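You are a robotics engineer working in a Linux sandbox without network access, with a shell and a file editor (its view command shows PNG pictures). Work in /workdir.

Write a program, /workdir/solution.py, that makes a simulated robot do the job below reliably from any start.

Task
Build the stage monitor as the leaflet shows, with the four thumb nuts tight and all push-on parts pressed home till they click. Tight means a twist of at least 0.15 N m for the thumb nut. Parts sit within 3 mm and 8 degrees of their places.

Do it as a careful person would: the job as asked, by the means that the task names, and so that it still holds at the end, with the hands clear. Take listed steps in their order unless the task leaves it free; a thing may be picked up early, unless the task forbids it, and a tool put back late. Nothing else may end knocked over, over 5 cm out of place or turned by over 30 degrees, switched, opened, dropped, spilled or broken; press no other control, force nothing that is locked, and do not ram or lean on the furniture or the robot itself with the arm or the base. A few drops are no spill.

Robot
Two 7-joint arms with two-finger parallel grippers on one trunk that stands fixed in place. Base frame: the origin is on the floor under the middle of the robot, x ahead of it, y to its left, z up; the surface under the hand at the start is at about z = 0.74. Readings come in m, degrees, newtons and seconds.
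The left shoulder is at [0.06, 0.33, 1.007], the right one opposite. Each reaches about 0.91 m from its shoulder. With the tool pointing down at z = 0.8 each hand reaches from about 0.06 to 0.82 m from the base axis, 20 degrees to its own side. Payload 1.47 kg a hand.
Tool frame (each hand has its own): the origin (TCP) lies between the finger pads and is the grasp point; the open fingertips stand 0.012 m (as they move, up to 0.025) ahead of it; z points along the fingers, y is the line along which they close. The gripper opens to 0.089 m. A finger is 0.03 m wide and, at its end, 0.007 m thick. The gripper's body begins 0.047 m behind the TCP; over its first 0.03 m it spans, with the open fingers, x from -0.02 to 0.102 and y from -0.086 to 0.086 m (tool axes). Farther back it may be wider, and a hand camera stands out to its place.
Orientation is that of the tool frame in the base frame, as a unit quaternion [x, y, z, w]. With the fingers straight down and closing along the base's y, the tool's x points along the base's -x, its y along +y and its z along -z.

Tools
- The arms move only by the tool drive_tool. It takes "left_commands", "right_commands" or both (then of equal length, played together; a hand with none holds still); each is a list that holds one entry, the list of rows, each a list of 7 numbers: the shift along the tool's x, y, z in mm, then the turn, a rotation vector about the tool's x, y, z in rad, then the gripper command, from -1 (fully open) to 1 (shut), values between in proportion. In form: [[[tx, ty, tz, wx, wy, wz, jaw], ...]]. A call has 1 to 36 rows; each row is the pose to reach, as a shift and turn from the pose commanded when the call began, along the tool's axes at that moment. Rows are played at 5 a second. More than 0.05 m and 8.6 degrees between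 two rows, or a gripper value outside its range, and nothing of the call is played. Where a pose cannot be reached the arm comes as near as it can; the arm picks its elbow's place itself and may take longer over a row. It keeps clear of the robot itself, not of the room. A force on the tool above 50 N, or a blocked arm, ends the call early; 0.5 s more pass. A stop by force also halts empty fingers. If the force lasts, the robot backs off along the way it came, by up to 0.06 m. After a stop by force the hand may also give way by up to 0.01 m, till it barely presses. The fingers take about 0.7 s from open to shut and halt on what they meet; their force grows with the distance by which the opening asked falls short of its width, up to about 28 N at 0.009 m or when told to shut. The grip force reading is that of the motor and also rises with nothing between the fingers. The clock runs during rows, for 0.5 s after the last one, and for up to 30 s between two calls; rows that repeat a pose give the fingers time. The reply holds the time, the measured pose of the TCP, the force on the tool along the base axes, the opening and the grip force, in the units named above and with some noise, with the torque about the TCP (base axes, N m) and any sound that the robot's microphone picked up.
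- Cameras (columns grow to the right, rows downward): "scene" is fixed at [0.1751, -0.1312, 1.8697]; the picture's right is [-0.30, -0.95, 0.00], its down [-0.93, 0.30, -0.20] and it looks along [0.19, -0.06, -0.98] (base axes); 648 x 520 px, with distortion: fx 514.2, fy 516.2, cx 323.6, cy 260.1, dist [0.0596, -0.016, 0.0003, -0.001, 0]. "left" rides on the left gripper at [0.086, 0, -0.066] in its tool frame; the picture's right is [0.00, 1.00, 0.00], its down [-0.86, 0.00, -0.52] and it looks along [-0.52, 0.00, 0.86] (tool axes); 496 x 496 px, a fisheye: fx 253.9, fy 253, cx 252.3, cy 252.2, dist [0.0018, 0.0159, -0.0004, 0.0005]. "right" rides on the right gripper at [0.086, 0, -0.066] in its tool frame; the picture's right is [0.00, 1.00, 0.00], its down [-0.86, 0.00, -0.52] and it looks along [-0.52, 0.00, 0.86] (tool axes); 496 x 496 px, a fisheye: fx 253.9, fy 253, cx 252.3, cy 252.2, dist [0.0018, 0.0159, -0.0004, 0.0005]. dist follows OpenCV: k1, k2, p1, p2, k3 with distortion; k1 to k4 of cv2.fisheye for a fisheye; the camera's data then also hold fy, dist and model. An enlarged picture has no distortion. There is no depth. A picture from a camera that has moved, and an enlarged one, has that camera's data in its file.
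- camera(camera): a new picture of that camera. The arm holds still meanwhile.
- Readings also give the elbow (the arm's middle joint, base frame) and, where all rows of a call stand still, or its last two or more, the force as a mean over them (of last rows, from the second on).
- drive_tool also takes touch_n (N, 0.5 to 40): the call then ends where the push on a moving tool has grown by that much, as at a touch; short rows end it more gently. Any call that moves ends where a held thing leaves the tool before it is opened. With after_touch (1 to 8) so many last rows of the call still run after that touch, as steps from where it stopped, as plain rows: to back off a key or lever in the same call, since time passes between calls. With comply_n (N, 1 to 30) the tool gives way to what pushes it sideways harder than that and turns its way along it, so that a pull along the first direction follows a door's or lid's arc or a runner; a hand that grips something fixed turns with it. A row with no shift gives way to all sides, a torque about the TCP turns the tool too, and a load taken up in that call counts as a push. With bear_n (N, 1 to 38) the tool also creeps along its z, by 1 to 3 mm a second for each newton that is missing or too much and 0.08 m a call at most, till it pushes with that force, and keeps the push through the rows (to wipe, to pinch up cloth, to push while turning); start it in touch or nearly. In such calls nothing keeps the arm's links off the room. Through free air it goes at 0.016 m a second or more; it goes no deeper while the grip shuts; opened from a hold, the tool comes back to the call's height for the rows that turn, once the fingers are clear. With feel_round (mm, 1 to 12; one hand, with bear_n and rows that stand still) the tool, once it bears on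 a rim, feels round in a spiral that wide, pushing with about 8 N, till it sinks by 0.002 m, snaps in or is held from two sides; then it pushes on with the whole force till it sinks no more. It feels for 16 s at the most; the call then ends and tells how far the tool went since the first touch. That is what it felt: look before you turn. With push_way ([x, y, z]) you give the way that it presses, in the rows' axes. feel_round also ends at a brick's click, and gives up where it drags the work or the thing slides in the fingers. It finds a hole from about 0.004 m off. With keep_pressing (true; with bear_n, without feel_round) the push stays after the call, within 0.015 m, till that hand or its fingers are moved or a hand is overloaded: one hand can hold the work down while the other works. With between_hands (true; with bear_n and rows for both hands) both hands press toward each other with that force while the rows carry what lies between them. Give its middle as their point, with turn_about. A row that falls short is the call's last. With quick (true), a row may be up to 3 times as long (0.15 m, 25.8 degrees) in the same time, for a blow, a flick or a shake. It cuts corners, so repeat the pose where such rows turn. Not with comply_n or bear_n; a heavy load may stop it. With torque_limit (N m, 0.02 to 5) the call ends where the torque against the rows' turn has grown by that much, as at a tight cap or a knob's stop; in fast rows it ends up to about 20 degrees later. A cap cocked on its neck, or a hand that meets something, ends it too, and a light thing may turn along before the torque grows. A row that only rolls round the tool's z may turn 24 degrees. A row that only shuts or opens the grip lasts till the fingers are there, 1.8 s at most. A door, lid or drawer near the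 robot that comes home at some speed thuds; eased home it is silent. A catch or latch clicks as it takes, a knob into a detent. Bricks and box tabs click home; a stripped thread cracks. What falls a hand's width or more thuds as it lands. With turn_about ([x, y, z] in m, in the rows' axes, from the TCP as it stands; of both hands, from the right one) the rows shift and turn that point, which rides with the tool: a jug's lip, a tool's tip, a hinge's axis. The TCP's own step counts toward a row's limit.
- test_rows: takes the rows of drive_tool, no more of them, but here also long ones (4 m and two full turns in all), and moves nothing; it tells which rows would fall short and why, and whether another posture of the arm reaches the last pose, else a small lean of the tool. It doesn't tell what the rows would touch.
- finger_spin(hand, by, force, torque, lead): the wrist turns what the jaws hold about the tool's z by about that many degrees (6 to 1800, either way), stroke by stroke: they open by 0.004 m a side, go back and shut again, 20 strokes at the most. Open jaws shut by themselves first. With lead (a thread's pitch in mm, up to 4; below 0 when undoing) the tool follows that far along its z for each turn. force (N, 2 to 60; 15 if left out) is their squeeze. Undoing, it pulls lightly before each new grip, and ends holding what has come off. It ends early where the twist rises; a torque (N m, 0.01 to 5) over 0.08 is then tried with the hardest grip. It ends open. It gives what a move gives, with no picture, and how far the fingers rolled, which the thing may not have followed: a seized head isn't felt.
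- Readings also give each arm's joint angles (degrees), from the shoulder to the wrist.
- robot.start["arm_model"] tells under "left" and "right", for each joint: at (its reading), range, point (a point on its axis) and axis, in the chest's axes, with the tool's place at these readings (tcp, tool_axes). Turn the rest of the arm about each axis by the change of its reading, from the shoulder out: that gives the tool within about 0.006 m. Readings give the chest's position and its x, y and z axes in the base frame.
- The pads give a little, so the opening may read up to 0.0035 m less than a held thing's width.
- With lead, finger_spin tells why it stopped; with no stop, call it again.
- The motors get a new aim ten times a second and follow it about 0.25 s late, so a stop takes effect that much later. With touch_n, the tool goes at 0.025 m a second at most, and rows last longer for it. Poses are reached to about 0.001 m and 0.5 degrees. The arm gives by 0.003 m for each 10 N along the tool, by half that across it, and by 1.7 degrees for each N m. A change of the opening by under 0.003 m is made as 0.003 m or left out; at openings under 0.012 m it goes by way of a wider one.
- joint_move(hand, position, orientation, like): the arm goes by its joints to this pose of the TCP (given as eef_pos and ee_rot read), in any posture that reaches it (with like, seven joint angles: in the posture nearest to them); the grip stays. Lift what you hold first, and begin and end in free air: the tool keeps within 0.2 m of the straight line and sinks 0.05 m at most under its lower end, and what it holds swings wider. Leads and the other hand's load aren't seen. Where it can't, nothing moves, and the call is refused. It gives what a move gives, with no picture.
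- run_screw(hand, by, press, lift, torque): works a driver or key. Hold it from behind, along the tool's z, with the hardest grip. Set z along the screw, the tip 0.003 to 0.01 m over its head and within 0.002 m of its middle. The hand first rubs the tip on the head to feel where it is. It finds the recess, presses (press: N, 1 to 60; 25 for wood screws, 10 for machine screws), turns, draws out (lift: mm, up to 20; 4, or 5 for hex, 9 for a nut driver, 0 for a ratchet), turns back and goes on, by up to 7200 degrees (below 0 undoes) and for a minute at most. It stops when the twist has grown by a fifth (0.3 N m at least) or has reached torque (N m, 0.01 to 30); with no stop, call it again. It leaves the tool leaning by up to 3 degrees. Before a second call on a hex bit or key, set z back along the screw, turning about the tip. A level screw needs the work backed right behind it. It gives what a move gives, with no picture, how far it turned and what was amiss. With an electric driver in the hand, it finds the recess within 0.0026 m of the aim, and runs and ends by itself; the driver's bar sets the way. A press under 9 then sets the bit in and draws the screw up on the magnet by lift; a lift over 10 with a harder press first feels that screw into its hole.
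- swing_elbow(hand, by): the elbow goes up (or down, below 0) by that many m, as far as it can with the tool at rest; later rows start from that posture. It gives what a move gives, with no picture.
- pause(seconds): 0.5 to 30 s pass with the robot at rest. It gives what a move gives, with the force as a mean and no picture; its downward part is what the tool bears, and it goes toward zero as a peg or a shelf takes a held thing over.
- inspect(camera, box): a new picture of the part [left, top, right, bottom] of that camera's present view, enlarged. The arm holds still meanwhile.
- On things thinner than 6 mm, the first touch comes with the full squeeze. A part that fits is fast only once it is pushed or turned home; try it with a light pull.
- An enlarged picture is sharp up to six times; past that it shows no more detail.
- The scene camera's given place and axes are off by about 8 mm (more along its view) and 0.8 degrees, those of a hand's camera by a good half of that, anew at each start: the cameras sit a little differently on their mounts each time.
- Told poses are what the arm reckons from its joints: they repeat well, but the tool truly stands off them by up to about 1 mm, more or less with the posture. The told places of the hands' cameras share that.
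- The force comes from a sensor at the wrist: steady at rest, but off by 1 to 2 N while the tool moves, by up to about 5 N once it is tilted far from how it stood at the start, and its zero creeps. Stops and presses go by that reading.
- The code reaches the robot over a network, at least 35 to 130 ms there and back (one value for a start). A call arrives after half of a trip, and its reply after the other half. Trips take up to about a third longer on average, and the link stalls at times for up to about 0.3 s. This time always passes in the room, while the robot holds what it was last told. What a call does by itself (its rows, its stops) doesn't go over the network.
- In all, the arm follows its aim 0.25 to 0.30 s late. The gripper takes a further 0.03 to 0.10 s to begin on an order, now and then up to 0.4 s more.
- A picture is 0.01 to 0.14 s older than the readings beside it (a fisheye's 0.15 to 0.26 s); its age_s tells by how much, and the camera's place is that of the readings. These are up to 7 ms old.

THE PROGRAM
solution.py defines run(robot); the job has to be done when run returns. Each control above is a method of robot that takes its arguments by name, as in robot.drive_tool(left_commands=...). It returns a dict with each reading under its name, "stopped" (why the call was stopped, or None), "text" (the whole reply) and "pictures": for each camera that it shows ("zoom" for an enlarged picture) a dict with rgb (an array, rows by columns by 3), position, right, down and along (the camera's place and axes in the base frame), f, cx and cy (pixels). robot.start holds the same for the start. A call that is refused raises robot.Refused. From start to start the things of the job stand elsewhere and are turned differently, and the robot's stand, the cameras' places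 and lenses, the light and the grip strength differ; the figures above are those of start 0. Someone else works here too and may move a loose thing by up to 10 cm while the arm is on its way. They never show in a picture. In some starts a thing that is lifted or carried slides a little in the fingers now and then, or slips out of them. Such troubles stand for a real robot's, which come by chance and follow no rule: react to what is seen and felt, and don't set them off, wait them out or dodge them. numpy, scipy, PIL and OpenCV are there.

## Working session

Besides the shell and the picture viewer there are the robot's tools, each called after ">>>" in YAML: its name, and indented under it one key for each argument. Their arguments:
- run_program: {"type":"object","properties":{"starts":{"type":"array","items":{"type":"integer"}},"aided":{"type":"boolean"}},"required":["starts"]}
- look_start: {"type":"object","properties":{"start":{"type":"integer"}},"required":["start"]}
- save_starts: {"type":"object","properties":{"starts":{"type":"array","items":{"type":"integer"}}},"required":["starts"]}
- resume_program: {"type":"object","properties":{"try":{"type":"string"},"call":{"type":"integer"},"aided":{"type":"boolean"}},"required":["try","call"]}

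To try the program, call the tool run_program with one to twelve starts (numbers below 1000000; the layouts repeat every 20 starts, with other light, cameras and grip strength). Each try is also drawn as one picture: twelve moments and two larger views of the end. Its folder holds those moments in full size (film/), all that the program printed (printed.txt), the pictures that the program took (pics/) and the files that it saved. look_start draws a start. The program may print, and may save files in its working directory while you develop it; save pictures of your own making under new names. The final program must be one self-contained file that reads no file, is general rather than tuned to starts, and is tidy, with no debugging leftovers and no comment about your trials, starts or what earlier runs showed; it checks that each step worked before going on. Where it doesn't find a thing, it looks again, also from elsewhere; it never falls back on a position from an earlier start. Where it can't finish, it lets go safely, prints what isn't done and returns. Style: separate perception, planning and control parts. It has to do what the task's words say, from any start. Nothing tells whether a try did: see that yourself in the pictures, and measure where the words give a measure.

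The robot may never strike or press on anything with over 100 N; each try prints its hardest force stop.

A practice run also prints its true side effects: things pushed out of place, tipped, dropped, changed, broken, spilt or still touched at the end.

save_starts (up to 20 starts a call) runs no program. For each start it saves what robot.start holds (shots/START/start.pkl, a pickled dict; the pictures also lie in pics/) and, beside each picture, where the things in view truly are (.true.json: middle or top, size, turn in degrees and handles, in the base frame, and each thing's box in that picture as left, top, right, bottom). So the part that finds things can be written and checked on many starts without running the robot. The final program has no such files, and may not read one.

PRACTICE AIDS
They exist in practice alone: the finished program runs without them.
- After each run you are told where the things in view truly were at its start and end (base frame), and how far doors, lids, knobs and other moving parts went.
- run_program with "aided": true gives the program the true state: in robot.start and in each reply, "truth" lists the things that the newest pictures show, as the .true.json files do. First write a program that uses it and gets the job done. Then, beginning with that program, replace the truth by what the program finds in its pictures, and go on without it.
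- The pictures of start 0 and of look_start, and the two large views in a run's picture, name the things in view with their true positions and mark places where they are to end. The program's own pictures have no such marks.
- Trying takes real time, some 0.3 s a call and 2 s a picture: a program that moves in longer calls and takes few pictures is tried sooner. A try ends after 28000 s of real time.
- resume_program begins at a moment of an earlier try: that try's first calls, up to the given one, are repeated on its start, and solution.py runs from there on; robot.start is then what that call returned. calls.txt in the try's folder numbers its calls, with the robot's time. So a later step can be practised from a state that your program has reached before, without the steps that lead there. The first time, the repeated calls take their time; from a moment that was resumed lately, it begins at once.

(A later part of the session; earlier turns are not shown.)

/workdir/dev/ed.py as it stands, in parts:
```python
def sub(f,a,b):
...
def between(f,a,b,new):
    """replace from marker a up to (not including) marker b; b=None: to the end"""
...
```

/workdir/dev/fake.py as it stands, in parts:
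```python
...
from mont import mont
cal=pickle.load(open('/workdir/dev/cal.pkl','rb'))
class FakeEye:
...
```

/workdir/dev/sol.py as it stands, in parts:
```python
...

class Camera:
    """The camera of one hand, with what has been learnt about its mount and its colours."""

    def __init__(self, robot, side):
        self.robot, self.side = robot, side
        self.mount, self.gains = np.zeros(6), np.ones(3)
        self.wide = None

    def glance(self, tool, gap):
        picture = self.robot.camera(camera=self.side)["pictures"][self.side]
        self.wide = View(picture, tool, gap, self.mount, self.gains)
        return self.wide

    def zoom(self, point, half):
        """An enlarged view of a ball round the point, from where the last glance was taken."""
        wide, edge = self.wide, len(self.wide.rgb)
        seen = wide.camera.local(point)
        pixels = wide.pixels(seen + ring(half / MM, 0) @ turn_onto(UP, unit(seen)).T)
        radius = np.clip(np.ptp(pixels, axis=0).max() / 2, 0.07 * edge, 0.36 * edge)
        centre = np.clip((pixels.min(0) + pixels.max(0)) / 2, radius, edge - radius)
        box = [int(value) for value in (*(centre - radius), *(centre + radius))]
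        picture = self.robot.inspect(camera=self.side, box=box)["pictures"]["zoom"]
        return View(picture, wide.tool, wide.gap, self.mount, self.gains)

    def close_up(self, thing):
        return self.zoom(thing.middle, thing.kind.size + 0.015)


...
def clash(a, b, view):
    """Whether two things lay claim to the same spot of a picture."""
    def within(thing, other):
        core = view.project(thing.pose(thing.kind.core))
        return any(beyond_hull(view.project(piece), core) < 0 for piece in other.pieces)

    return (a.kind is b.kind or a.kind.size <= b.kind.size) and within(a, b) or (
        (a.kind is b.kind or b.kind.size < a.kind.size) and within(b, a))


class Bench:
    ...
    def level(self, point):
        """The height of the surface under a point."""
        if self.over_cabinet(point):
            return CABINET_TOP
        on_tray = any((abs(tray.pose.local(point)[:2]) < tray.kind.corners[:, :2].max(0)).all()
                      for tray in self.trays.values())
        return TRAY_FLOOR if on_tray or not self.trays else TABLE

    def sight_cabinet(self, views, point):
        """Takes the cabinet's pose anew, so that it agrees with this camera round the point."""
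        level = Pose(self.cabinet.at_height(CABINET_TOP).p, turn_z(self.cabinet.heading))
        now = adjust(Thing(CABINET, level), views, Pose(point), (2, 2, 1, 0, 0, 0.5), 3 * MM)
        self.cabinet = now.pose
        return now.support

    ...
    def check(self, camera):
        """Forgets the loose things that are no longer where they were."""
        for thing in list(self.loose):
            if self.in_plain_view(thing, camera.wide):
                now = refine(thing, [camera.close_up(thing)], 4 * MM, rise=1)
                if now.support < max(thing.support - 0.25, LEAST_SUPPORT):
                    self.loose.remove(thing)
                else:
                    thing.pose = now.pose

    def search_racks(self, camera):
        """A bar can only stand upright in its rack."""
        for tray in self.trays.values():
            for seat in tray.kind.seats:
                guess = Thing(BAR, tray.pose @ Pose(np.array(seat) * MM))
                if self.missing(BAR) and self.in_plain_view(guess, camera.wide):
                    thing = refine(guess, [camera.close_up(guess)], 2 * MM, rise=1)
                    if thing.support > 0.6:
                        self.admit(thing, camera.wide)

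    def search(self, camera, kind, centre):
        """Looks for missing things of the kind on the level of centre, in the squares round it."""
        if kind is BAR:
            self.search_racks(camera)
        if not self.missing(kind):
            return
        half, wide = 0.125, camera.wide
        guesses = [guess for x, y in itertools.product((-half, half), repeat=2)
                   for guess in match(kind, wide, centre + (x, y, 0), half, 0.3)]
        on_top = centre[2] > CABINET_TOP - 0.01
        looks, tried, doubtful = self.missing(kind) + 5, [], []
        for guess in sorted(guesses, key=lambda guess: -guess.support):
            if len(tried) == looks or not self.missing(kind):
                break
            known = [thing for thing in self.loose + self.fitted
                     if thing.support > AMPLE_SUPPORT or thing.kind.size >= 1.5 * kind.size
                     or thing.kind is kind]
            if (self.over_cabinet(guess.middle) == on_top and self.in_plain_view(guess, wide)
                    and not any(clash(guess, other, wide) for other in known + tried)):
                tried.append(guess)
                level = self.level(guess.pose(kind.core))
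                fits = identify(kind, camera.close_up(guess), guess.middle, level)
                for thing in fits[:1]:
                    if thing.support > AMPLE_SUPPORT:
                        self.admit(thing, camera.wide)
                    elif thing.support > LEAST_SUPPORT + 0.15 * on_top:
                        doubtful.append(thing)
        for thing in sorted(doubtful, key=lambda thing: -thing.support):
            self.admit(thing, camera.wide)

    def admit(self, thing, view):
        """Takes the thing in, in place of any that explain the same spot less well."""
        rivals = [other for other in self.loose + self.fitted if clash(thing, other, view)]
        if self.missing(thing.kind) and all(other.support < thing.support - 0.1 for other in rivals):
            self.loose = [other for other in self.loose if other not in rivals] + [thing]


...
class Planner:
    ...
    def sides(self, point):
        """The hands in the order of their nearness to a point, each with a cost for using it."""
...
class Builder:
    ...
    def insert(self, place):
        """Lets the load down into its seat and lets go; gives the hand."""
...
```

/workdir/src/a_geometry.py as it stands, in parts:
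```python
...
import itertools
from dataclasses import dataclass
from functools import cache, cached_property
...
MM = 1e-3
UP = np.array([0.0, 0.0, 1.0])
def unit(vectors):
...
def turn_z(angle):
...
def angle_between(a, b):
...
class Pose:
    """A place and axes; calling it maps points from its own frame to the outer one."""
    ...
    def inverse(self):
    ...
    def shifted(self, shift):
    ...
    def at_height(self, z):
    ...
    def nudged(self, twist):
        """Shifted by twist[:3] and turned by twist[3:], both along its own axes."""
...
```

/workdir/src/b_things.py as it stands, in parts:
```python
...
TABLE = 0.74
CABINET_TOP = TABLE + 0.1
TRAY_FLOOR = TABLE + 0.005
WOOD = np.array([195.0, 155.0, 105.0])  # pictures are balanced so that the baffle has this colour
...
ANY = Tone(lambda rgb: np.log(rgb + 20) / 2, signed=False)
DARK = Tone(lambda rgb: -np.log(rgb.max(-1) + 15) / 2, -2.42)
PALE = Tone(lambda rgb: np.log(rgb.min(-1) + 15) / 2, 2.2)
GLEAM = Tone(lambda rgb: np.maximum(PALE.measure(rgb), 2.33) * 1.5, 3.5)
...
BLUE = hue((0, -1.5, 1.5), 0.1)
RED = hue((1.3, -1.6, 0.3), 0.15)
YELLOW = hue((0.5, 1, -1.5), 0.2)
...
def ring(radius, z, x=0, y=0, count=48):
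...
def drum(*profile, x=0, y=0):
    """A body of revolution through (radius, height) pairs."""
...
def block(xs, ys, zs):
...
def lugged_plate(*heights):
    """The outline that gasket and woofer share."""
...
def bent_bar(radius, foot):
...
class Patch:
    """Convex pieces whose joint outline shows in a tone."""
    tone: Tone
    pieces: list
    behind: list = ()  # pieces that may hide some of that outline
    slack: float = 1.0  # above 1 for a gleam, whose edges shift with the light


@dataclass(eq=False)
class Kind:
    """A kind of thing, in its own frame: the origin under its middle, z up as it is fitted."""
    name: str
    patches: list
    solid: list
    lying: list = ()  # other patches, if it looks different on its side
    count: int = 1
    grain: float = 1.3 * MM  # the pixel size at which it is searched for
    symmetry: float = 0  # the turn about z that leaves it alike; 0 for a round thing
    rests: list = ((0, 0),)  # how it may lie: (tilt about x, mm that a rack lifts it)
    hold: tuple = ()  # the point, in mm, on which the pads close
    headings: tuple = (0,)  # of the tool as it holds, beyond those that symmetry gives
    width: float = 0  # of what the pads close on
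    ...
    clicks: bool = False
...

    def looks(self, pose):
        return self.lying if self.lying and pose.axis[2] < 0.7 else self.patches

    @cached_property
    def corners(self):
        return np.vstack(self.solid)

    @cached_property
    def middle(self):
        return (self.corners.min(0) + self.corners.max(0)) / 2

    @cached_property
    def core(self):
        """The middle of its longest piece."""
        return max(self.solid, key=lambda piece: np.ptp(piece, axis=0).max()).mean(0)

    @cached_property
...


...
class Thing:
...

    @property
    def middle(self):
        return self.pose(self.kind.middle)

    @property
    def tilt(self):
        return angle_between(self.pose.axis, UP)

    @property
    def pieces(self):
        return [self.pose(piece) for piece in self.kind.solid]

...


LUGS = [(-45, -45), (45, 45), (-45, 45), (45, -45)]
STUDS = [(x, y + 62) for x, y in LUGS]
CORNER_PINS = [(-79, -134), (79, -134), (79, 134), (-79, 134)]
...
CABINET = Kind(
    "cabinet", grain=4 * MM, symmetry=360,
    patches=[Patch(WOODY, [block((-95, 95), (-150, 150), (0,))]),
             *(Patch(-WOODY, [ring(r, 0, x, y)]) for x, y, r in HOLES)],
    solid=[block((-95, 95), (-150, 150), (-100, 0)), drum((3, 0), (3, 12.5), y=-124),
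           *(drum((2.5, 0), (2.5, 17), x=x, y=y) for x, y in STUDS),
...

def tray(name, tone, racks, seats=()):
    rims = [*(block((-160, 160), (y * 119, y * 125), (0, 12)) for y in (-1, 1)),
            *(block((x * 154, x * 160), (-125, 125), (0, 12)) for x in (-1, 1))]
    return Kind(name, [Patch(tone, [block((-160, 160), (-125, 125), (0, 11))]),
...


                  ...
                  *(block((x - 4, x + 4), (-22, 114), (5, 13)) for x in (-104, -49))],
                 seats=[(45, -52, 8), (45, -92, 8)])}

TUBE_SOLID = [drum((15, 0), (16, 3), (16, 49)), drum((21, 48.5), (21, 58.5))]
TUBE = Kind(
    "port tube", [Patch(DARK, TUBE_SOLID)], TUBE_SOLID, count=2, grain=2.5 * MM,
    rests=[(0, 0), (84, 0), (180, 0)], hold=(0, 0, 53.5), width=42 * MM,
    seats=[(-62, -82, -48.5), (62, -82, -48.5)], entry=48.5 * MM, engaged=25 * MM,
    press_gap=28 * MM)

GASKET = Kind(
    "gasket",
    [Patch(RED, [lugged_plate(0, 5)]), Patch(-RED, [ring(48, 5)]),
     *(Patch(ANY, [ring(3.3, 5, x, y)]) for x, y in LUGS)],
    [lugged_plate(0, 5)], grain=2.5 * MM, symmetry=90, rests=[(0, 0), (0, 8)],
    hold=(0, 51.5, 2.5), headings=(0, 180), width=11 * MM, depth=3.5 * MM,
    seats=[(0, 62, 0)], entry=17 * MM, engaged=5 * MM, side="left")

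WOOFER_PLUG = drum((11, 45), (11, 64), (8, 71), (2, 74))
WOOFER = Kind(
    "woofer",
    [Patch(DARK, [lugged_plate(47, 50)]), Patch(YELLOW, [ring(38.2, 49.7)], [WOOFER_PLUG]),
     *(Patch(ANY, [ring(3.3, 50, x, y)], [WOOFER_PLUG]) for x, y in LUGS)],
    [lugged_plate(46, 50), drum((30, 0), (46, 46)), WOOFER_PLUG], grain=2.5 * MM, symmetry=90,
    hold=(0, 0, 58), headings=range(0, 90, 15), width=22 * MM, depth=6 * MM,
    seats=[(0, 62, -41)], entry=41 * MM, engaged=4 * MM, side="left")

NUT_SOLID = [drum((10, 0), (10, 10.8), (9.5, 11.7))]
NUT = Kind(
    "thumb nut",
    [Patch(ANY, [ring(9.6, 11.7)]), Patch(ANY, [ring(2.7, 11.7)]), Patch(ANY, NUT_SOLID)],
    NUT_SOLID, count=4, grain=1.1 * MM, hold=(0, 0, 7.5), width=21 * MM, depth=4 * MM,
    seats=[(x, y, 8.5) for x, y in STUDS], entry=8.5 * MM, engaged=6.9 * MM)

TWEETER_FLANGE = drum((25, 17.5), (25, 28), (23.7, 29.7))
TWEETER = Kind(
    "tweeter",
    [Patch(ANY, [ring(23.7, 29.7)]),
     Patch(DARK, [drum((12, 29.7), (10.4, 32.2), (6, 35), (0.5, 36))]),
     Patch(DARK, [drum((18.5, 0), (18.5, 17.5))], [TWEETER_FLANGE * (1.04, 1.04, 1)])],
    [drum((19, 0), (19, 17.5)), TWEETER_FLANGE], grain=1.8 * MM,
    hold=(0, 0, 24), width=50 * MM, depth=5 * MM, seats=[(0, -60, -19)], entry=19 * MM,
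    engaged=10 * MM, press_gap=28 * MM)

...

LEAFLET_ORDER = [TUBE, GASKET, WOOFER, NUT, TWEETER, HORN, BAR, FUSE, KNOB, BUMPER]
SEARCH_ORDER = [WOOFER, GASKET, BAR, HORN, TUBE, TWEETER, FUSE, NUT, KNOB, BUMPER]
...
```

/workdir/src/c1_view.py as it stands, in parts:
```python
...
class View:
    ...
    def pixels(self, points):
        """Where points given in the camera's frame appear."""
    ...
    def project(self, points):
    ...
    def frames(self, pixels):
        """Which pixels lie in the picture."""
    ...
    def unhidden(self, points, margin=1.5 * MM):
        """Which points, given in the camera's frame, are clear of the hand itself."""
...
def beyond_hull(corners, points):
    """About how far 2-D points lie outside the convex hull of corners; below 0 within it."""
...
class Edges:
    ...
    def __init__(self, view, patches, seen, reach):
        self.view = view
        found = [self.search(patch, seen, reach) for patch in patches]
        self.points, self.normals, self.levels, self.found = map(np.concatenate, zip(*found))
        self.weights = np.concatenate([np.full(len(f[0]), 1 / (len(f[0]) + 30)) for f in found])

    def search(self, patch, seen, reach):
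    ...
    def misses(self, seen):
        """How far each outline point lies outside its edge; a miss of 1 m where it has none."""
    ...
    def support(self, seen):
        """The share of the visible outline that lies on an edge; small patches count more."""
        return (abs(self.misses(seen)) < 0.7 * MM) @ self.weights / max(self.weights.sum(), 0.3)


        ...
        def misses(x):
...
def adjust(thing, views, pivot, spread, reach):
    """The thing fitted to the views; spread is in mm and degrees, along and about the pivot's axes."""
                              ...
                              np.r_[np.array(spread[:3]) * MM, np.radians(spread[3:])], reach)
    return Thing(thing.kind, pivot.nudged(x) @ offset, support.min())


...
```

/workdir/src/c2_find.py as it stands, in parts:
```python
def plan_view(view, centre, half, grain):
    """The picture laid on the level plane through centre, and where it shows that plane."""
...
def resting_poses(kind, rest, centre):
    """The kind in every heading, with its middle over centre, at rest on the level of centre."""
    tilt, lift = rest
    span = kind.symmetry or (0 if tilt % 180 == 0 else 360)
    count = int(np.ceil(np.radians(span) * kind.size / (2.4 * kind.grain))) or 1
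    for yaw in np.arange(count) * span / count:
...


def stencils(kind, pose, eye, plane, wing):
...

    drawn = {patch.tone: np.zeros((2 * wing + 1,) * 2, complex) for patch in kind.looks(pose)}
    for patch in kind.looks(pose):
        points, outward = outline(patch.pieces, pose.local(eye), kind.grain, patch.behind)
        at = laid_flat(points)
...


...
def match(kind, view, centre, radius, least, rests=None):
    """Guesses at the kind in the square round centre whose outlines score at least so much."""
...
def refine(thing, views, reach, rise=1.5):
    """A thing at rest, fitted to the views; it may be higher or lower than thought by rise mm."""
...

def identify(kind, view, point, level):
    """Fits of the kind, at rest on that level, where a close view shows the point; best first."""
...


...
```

```bash
cd /workdir/dev; cat ed.py; cp -r ../src /workdir/dev/src_016; cat > /tmp/e.py <<'E'
import sys;sys.path.insert(0,'/workdir/dev')
from ed import *
sub('a_geometry.py','from dataclasses import dataclass','from dataclasses import dataclass, replace')
f='b_things.py'
sub(f,'''    slack: float = 1.0  # above 1 for a gleam, whose edges shift with the light
''','''    slack: float = 1.0  # above 1 for a gleam, whose edges shift with the light
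    side: int = 0  # 1 if it shows only from above its top, -1 if only from below that

    def shows_to(self, eye):
        return self.side * (eye[2] - self.pieces[0][:, 2].max()) >= 0
''')
between(f,'''    rests: list = ((0, 0),)''','''    def looks(self, pose):''','''    rests: list = ((0, 0),)  # how it is laid out: (tilt about x, mm that a rack lifts it)
    tumbles: list = ((45, 0), (90, 0), (135, 0), (180, 0))  # how it may lie after a fall
    least_support: float = 0.55  # of its outline, for it to be believed
    hold: tuple = ()  # the point, in mm, on which the pads close
    headings: tuple = (0,)  # of the tool as it holds, beyond those that symmetry gives
    width: float = 0  # of what the pads close on
    depth: float = 4.5 * MM  # how far the fingertips reach past the hold
    seats: list = ()  # in mm: a part's places on the cabinet, or a tray's places for the bars
    entry: float = 0  # how far above its seat it begins to engage
    leeway: float = 0  # how far above its seat it may be let go
    proud: float = MM  # how far above its seat it rests till it is fastened
    press_gap: float = None  # the opening at which the fingertips bear on its top
    clicks: bool = False
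    side: str = "right"  # of the cabinet, where it is looked for first

''')
sub(f,'''    @cached_property
    def size(self):
        return np.linalg.norm(self.corners - self.middle, axis=1).max()
''','''    @cached_property
    def size(self):
        return np.linalg.norm(self.corners - self.middle, axis=1).max()

    @cached_property
    def seated(self):
        """The kind as it shows in its seat, without what the baffle hides."""
        floor = (-1, -1, -self.seats[0][2] * MM)
        return replace(self, patches=[
            replace(patch, pieces=[np.maximum(piece, floor) for piece in patch.pieces])
            for patch in self.patches])
''')
sub(f,'''    @property
    def foot(self):
        return self.pose(self.kind.corners)[:, 2].min()
''','''    @property
    def top(self):
        """The middle of its highest part."""
        corners = self.pose(self.kind.corners)
        return corners[corners[:, 2] > corners[:, 2].max() - 0.5 * MM].mean(0)

    def covers(self, points):
        """Which points lie within its extent as seen from above."""
        local, corners = self.pose.local(points)[..., :2], self.kind.corners[:, :2]
        return ((local > corners.min(0)) & (local < corners.max(0))).all(-1)
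''')
sub(f,'''

def tray(name,''','''
# The leaflet is a tent card; its origin is the middle of the foot that faces the robot.
LEAFLET = Kind("leaflet", [], [block((x - 3, 270), (-215, 215), (0, 2 * x + 40))
                               for x in range(0, 130, 20)])
# In the cabinet's frame: the strip of table that is worked on, and the far left corner, which
# the hands keep out of.
WORK_AREA = Kind("work area", [], [block((-240, 360), (-650, 490), (0,))])
KEEP_OUT = np.array([(140, 455, 600), (370, 250, 600), (900, 250, 600), (140, 900, 600)]) * MM


def tray(name,''')
sub(f,'seats=[(45, -52, 8), (45, -92, 8)]','seats=[(45, -50.3, 8), (45, -92.3, 8)]')
between(f,'TUBE_SOLID = ','LEAFLET_ORDER = ','''TUBE_SOLID = [drum((15, 0), (16, 3), (16, 49)), drum((21, 48.5), (21, 58.5))]
TUBE = Kind(
    "port tube", [Patch(DARK, TUBE_SOLID)], TUBE_SOLID, count=2, grain=2.5 * MM,
    rests=[(0, 0), (84, 0), (180, 0)], tumbles=[(60, 0), (110, 0)],
    hold=(0, 0, 53.5), width=42 * MM, seats=[(-62, -82, -48.5), (62, -82, -48.5)],
    entry=48.5 * MM, leeway=23 * MM, press_gap=30 * MM, clicks=True)

GASKET = Kind(
    "gasket",
    [Patch(RED, [lugged_plate(0, 5)]), Patch(-RED, [ring(48, 5)]),
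     *(Patch(ANY, [ring(3.3, 5, x, y)]) for x, y in LUGS)],
    [lugged_plate(0, 5)], grain=2.5 * MM, symmetry=90, rests=[(0, 0), (0, 8)],
    tumbles=[(20, 0), (40, 0)], least_support=0.45,
    hold=(0, 51.5, 2.5), headings=(0, 180), width=11 * MM, depth=3.5 * MM,
    seats=[(0, 62, 0)], entry=17 * MM, leeway=3 * MM, side="left")

WOOFER_PLUG = drum((11, 45), (11, 64), (8, 71), (2, 74))
WOOFER = Kind(
    "woofer",
    [Patch(DARK, [lugged_plate(47, 50)]), Patch(YELLOW, [ring(38.2, 49.7)], [WOOFER_PLUG]),
     *(Patch(ANY, [ring(3.3, 50, x, y)], [WOOFER_PLUG]) for x, y in LUGS)],
    [lugged_plate(46, 50), drum((30, 0), (46, 46)), WOOFER_PLUG], grain=2.5 * MM, symmetry=90,
    tumbles=[(20, 0), (40, 0), (60, 0)], least_support=0.45,
    hold=(0, 0, 58), headings=range(0, 90, 15), width=22 * MM, depth=6 * MM,
    seats=[(0, 62, -41)], entry=41 * MM, leeway=2 * MM, side="left")

NUT_SOLID = [drum((10, 0), (10, 10.8), (9.5, 11.7))]
NUT = Kind(
    "thumb nut",
    [*(Patch(ANY, [ring(radius, z)], side=side)
       for z, side in ((11.7, 1), (0, -1)) for radius in (9.6, 2.7)), Patch(ANY, NUT_SOLID)],
    NUT_SOLID, count=4, grain=1.1 * MM, tumbles=[(45, 0), (90, 0)],
    hold=(0, 0, 7.5), width=21 * MM, depth=4 * MM, seats=[(x, y, 8.5) for x, y in STUDS],
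    entry=8.5 * MM, leeway=4.5 * MM, proud=4.4 * MM, press_gap=0)

TWEETER_BODY = drum((18.5, 0), (18.5, 17.5))
TWEETER_FLANGE = drum((25, 17.5), (25, 28), (23.7, 29.7))
TWEETER = Kind(
    "tweeter",
    [Patch(ANY, [ring(23.7, 29.7)], side=1),
     Patch(DARK, [drum((12, 29.7), (10.4, 32.2), (6, 35), (0.5, 36))], side=1),
     Patch(DARK, [TWEETER_BODY], [TWEETER_FLANGE * (1.04, 1.04, 1)], side=1),
     Patch(DARK, [TWEETER_BODY], side=-1), Patch(ANY, [TWEETER_FLANGE], [TWEETER_BODY], side=-1)],
    [TWEETER_BODY, TWEETER_FLANGE], grain=1.8 * MM,
    tumbles=[(35, 0), (70, 0), (100, 0), (135, 0), (170, 0)],
    hold=(0, 0, 24), width=50 * MM, depth=5 * MM, seats=[(0, -60, -19)], entry=19 * MM,
    leeway=8 * MM, press_gap=32 * MM, clicks=True)

HORN_SOLID = [drum((28.8, 0), (29, 24.2))]
HORN = Kind(
    "horn", [Patch(BLUE, HORN_SOLID)], HORN_SOLID, grain=2 * MM, hold=(0, 0, 16),
    width=58 * MM, depth=7 * MM, seats=[(0, -60, 0)], entry=16 * MM, leeway=6 * MM,
    proud=2 * MM, press_gap=47 * MM, clicks=True)

BAR_SOLID = [*bent_bar(5, 13), *(drum((2, 0), (4, 4), (4, 11), x=x) for x in (-72, 72)),
             *(drum((7, 11), (7, 13), x=x) for x in (-72, 72))]
BAR = Kind(
    "guard bar",
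    [Patch(ANY, BAR_SOLID[3:4], BAR_SOLID[2:5:2]),
     Patch(ANY, [*BAR_SOLID[:3], BAR_SOLID[10]], BAR_SOLID[3:4]),
     Patch(ANY, [*BAR_SOLID[4:7], BAR_SOLID[9]], BAR_SOLID[3:4])],
    BAR_SOLID, count=2, grain=2 * MM, symmetry=180,
    lying=[Patch(GLEAM, bent_bar(2.7, 3), slack=2), Patch(ANY, BAR_SOLID[7:], BAR_SOLID[:7], 1.3)],
    rests=[(94, 0), (110, 0)], tumbles=[(70, 0), (130, 0)], least_support=0.4,
    hold=(30, 0, 41), headings=(0, 180), width=10 * MM, depth=7 * MM,
    seats=[(0, 39, -11), (0, 85, -11)], entry=11 * MM, leeway=6 * MM, proud=1.5 * MM,
    press_gap=0, clicks=True, side="left")

FUSE_CAP, FUSE_STEM = drum((8.5, 18.2), (8.5, 32)), drum((3, 0), (5, 3), (5, 18.2))
FUSE = Kind(
    "fuse", [Patch(RED, [FUSE_CAP]), Patch(ANY, [FUSE_STEM], [drum((9.5, 17.2), (9.5, 32))])],
    [FUSE_CAP, FUSE_STEM], rests=[(0, 1), (88, 0)], tumbles=[(60, 0), (110, 0), (180, 0)],
    least_support=0.62, hold=(0, 0, 25), width=17 * MM, seats=[(-66, -14, -18)],
    entry=18 * MM, leeway=9 * MM, proud=6.5 * MM, press_gap=0, clicks=True)

KNOB_SOLID = [drum((11.5, 0), (11.5, 16.3))]
KNOB = Kind(
    "level knob",
    [Patch(PALE, [ring(11.4, 16.3)], side=1), Patch(ANY, KNOB_SOLID),
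     *(Patch(ANY, [ring(radius, 0)], side=-1) for radius in (11.4, 3.3))], KNOB_SOLID,
    hold=(0, 0, 10), width=23 * MM, depth=5 * MM, seats=[(0, -124, 2)],
    entry=10.5 * MM, leeway=4 * MM, proud=1.5 * MM, press_gap=0, clicks=True)

BUMPER_SOLID = [drum((11.1, 0), (11, 8.5), (10.7, 13.3), (4, 16))]
BUMPER = Kind(
    "bumper", [Patch(DARK, BUMPER_SOLID)], BUMPER_SOLID, count=4, least_support=0.62,
    hold=(0, 0, 8), width=22 * MM, seats=[(x, y, 0) for x, y in CORNER_PINS],
    entry=8.5 * MM, leeway=2.5 * MM, press_gap=0, clicks=True)

''')

f='c1_view.py'
sub(f,'''        found = [self.search(patch, seen, reach) for patch in patches]
        self.points, self.normals, self.levels, self.found = map(np.concatenate, zip(*found))
''','''        found = [self.search(patch, seen, reach) for patch in patches
                 if patch.shows_to(seen.inverse().p)]
        self.points, self.normals, self.levels, self.found = map(np.concatenate, zip(*found))
''')
sub(f,'''        return (abs(self.misses(seen)) < 0.7 * MM) @ self.weights / max(self.weights.sum(), 0.3)''',
'''        tolerance = 0.7 * np.maximum(np.linalg.norm(seen(self.points), axis=1) / self.view.focal[0], MM)
        return (abs(self.misses(seen)) < tolerance) @ self.weights / max(self.weights.sum(), 0.3)''')
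sub(f,'''    return Thing(thing.kind, pivot.nudged(x) @ offset, support.min())
''','''    return Thing(thing.kind, pivot.nudged(x) @ offset, min(support.mean(), support[-1]))


def best(things):
    return max(things, key=lambda thing: thing.support)
''')

f='c2_find.py'
sub(f,'''    span = kind.symmetry or (0 if tilt % 180 == 0 else 360)
''','''    span = 360 if tilt % 180 else kind.symmetry
''')
sub(f,'''    drawn = {patch.tone: np.zeros((2 * wing + 1,) * 2, complex) for patch in kind.looks(pose)}
    for patch in kind.looks(pose):
''','''    patches = [patch for patch in kind.looks(pose) if patch.shows_to(pose.local(eye))]
    drawn = {patch.tone: np.zeros((2 * wing + 1,) * 2, complex) for patch in patches}
    for patch in patches:
''')
between(f,'def identify(','class Camera:','''def identify(kind, view, point, level, rests):
    """Fits of the kind, at rest on that level, where a close view shows the point; best first."""
    fits, ray = [], point - view.camera.p
    for rest in rests:
        height = next(resting_poses(kind, rest, UP * level))(kind.middle)[2]
        centre = point + ray * (height - point[2]) / ray[2]
        guesses = match(kind, view, np.r_[centre[:2], level], 0.008 + kind.size / 5, 0.2, [rest])
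        fits += [refine(guess, [view], 2.2 * kind.grain) for guess in guesses[:3]
                 if guess.support > guesses[0].support - 0.15]
    return sorted(fits, key=oddness)


def oddness(thing):
    """Lower for a better fit; of two that look alike, the one that is the right way up wins."""
    return thing.tilt / 1800 - thing.support


def triangulate(thing, views, level):
    """The thing in whatever pose agrees best with close views from several sides."""
    kind, starts = thing.kind, [thing]
    rests = [(tilt, 0) for tilt in range(0, 181, 20) if tilt < max(kind.rests + kind.tumbles)[0] + 20]
    for view in views:
        for fit in identify(kind, view, thing.middle, level, rests)[:3]:
            nearer = unit(view.camera.p - fit.middle)
            starts += [Thing(kind, fit.pose.shifted(nearer * step * MM)) for step in (0, 6, 12, 20)]
    fits = [adjust(start, views, Pose(start.middle), (5, 5, 5, 15, 15, 15), 4 * MM) for start in starts]
    return min(fits, key=oddness)


def find_leaflet(views, cabinet):
    """The leaflet that stands behind the cabinet, known by its white margins, or None."""
    grain, half = 4 * MM, 0.32
    centre = cabinet.at_height(TABLE).p + (0.14 + half, 0, 0)
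    margins = False
    for view in views:
        rgb, shown = plan_view(view, centre, half, grain)
        level = rgb.min(-1)
        grey = shown & (level > 0.8 * rgb.max(-1)) & (level > 0.6 * WOOD.min())
        busy = cv2.morphologyEx(np.log(level + 20), cv2.MORPH_GRADIENT, np.ones((3, 3))) > 0.15
        thin = level > 1.25 * cv2.morphologyEx(level, cv2.MORPH_OPEN, np.ones((9, 9)))
        margins |= grey & busy & thin
    groups = ndimage.label(ndimage.binary_dilation(margins, iterations=2))[0] * margins
    sizes = np.bincount(groups.ravel())[1:]
    if not len(sizes) or sizes.max() < 300:
        return None
    cells = np.argwhere(groups == sizes.argmax() + 1)[:, ::-1] - len(margins) // 2
    points = centre + np.c_[cells * grain, np.zeros(len(cells))]

    def foot(heading):
        local = points @ turn_z(heading)
        return local[local[:, 0] < np.percentile(local[:, 0], 0.3) + 0.012]

    heading = max(np.arange(-35, 35.1, 0.5), key=lambda heading: len(foot(heading)))
    low, high = foot(heading).min(0), foot(heading).max(0)
    return Thing(LEAFLET, Pose(R=turn_z(heading)) @ Pose((low[0], (low[1] + high[1]) / 2, TABLE)))


''')
E
python3 /tmp/e.py
cat > ../src/c3_bench.py <<'E'
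FAINT_SUPPORT, AMPLE_SUPPORT = 0.35, 0.75


def clash(a, b, view):
    """Whether two things lay claim to the same spot of a picture."""
    def within(thing, other):
        core = view.project(thing.pose(thing.kind.core))
        return any(beyond_hull(view.project(piece), core) < 0 for piece in other.pieces)

    return (a.kind is b.kind or a.kind.size <= b.kind.size) and within(a, b) or (
        (a.kind is b.kind or b.kind.size < a.kind.size) and within(b, a))


class Bench:
    """What is known of the table: the cabinet, the leaflet, the trays and the parts."""

    def __init__(self):
        self.cabinet, self.leaflet = None, None
        self.trays = {}
        self.loose = []
        self.doubts = []  # loose things that are still to be seen from other sides
        self.phantoms = []  # what other sides did not bear out
        self.built = []  # the kind and seat of each part that is in place

    def seat(self, place):
        return self.cabinet @ Pose(np.array(place) * MM)

    @property
    def fitted(self):
        return [Thing(kind, self.seat(place)) for kind, place in self.built]

    @property
    def tall(self):
        return [Thing(CABINET, self.cabinet), *filter(None, [self.leaflet])]

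    def pieces(self, without=None):
        if self.cabinet is None:
            return []
        things = [*self.tall, *self.trays.values(), *self.loose, *self.fitted]
        return [self.cabinet(KEEP_OUT),
                *(piece for thing in things if thing is not without for piece in thing.pieces)]

    def of_kind(self, kind):
        return [thing for thing in self.loose if thing.kind is kind]

    def missing(self, kind):
        return kind.count - sum(thing.kind is kind for thing in self.loose + self.fitted)

    def forget(self, thing):
        self.loose = [other for other in self.loose if other is not thing]

    def level(self, point):
        """The height of the surface under a point."""
        if Thing(CABINET, self.cabinet).covers(point):
            return CABINET_TOP
        on_tray = any(tray.covers(point) for tray in self.trays.values())
        return TRAY_FLOOR if on_tray or not self.trays else TABLE

    def sight_cabinet(self, view, point, in_front=()):
        """Takes the cabinet's pose anew, so that it agrees with this camera round the point.

        Tells whether the view bears it out.
        """
        level = Pose(self.cabinet.at_height(CABINET_TOP).p, turn_z(self.cabinet.heading))
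        hiding = [level.local(piece) for thing in (*self.fitted, *in_front) for piece in thing.pieces]
        shown = replace(CABINET, patches=[replace(patch, behind=hiding) for patch in CABINET.patches])
        near, far = (adjust(Thing(shown, level), [view], Pose(point), spread, reach * MM)
                     for spread, reach in (((2, 2, 1, 0, 0, 0.5), 3), ((8, 8, 1, 0, 0, 3), 16)))
        now = far if far.support > near.support + 0.03 else near
        self.cabinet = now.pose
        return now.support > 0.45

    def sight_seat(self, kind, place, view):
        """The part as a close view shows it, if it sits in its seat."""
        starts = [Thing(kind.seated, self.seat(place).shifted(UP * rise)) for rise in (0, kind.proud)]
        fit = best(adjust(start, [view], Pose(start.middle), (2, 2, 1, 1, 1, 1), 3 * MM)
                   for start in starts)
        return Thing(kind, fit.pose, fit.support)

    def is_seated(self, thing, place):
        """Whether a part stands straight in its seat, if not yet home."""
        seen = self.seat(place).inverse() @ thing.pose
        twist = seen.heading % (thing.kind.symmetry or 1)
        return (np.hypot(*seen(thing.kind.middle)[:2]) < 3.5 * MM and thing.tilt < 8
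                and seen.p[2] < thing.kind.entry and min(twist, abs(thing.kind.symmetry - twist)) < 4)

    def in_plain_view(self, thing, view):
        """Whether the thing is in the work area, near enough, and hidden by nothing large."""
        middle, seen = thing.middle, view.camera.local(thing.middle)
        ray = np.linspace(middle, view.camera.p, 80)
        hidden = any(other.covers(ray[ray[:, 2] < other.top[2]]).any() for other in self.tall
                     if other.kind is LEAFLET or middle[2] < CABINET_TOP - 0.03)
        return (Thing(WORK_AREA, self.cabinet).covers(middle) and not hidden
                and angle_between(middle - view.camera.p, -UP) < 48
                and view.frames(view.pixels(seen)) and view.unhidden(seen, 0.01))

    def find_tray(self, camera, kind, centre):
        guesses = match(kind, camera.wide, np.r_[centre[:2], TABLE], 0.14, 0.3)[:3]
        if guesses:
            view = camera.close_up(guesses[0])
            tray = best(refine(guess, [view], 0.008, rise=0.5) for guess in guesses)
            if tray.support > 0.25:
                self.trays[kind] = tray

    def check(self, camera):
        """Forgets the loose things that are no longer where they were."""
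        for thing in self.loose:
            if self.in_plain_view(thing, camera.wide):
                now = refine(thing, [camera.close_up(thing)], 4 * MM, rise=1)
                if now.support < 0.5 * thing.support:
                    self.forget(thing)

    def search_racks(self, camera):
        """A bar can only stand upright in its rack."""
        for tray in self.trays.values():
            for seat in tray.kind.seats:
                guess = Thing(BAR, tray.pose @ Pose(np.array(seat) * MM))
                if self.missing(BAR) and self.in_plain_view(guess, camera.wide):
                    view = camera.close_up(guess)
                    thing = best(refine(Thing(BAR, guess.pose @ Pose((0, aside * MM, 0))), [view],
                                        2 * MM, rise=1) for aside in (0, -2, 2, -4, 4))
                    if thing.support > 0.6:
                        self.admit(thing, camera.wide)

    def search(self, camera, kind, centre, thorough):
        """Looks for missing things of the kind on the level of centre, in the squares round it."""
        if kind is BAR:
            self.search_racks(camera)
        if not self.missing(kind):
            return
        half, wide, rests = 0.125, camera.wide, [*kind.rests, *kind.tumbles * thorough]
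        guesses = [guess for x, y in itertools.product((-half, half), repeat=2)
                   for guess in match(kind, wide, centre + (x, y, 0), half, 0.3, rests)]
        on_top = centre[2] > CABINET_TOP - 0.01
        looks, tried, faint = self.missing(kind) + 5, [], []
        for guess in sorted(guesses, key=lambda guess: -guess.support):
            if len(tried) == looks or not self.missing(kind):
                break
            known = [thing for thing in self.loose + self.fitted + self.phantoms
                     if thing.kind is kind or thing.support > AMPLE_SUPPORT
                     and (thing.kind.size < 0.05 or not on_top)]
            level = self.level(guess.pose(kind.core))
            if ((level == CABINET_TOP) == on_top and self.in_plain_view(guess, wide)
                    and not any(clash(guess, other, wide) for other in known + tried)):
                tried.append(guess)
                for thing in identify(kind, camera.close_up(guess), guess.middle, level, rests)[:1]:
                    if thing.support > AMPLE_SUPPORT and not thorough:
                        self.admit(thing, wide)
                    elif thing.support > FAINT_SUPPORT:
                        faint.append(thing)
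        self.doubts += sorted(faint, key=lambda thing: -thing.support)[:self.missing(kind) + 1]

    def admit(self, thing, view):
        """Takes the thing in, in place of any that explain the same spot less well."""
        rivals = [other for other in self.loose if clash(thing, other, view)]
        if self.missing(thing.kind) and all(other.support < thing.support - 0.1 for other in rivals):
            self.loose = [other for other in self.loose if other not in rivals] + [thing]


E
```

```text
def sub(f,a,b):
    f='/workdir/src/'+f;s=open(f).read();assert s.count(a)==1,(f,a,s.count(a));open(f,'w').write(s.replace(a,b))
def between(f,a,b,new):
    """replace from marker a up to (not including) marker b; b=None: to the end"""
    f='/workdir/src/'+f;s=open(f).read();assert s.count(a)==1,(f,a,s.count(a));i=s.index(a);j=len(s) if b is None else s.index(b,i+1)
    open(f,'w').write(s[:i]+new+s[j:])Traceback (most recent call last):
  File "/tmp/e.py", line 190, in <module>
    between(f,'def identify(','class Camera:','''def identify(kind, view, point, level, rests):
    ~~~~~~~^^^^^^^^^^^^^^^^^^^^^^^^^^^^^^^^^^^^^^^^^^^^^^^^^^^^^^^^^^^^^^^^^^^^^^^^^^^^^^^^^^^^
        """Fits of the kind, at rest on that level, where a close view shows the point; best first."""
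        ^^^^^^^^^^^^^^^^^^^^^^^^^^^^^^^^^^^^^^^^^^^^^^^^^^^^^^^^^^^^^^^^^^^^^^^^^^^^^^^^^^^^^^^^^^^^^^
    ...<54 lines>...
    
    
    ''')
    ^^^^
  File "/workdir/dev/ed.py", line 5, in between
    f='/workdir/src/'+f;s=open(f).read();assert s.count(a)==1,(f,a,s.count(a));i=s.index(a);j=len(s) if b is None else s.index(b,i+1)
                                                                                                                       ~~~~~~~^^^^^^^
ValueError: substring not found
```

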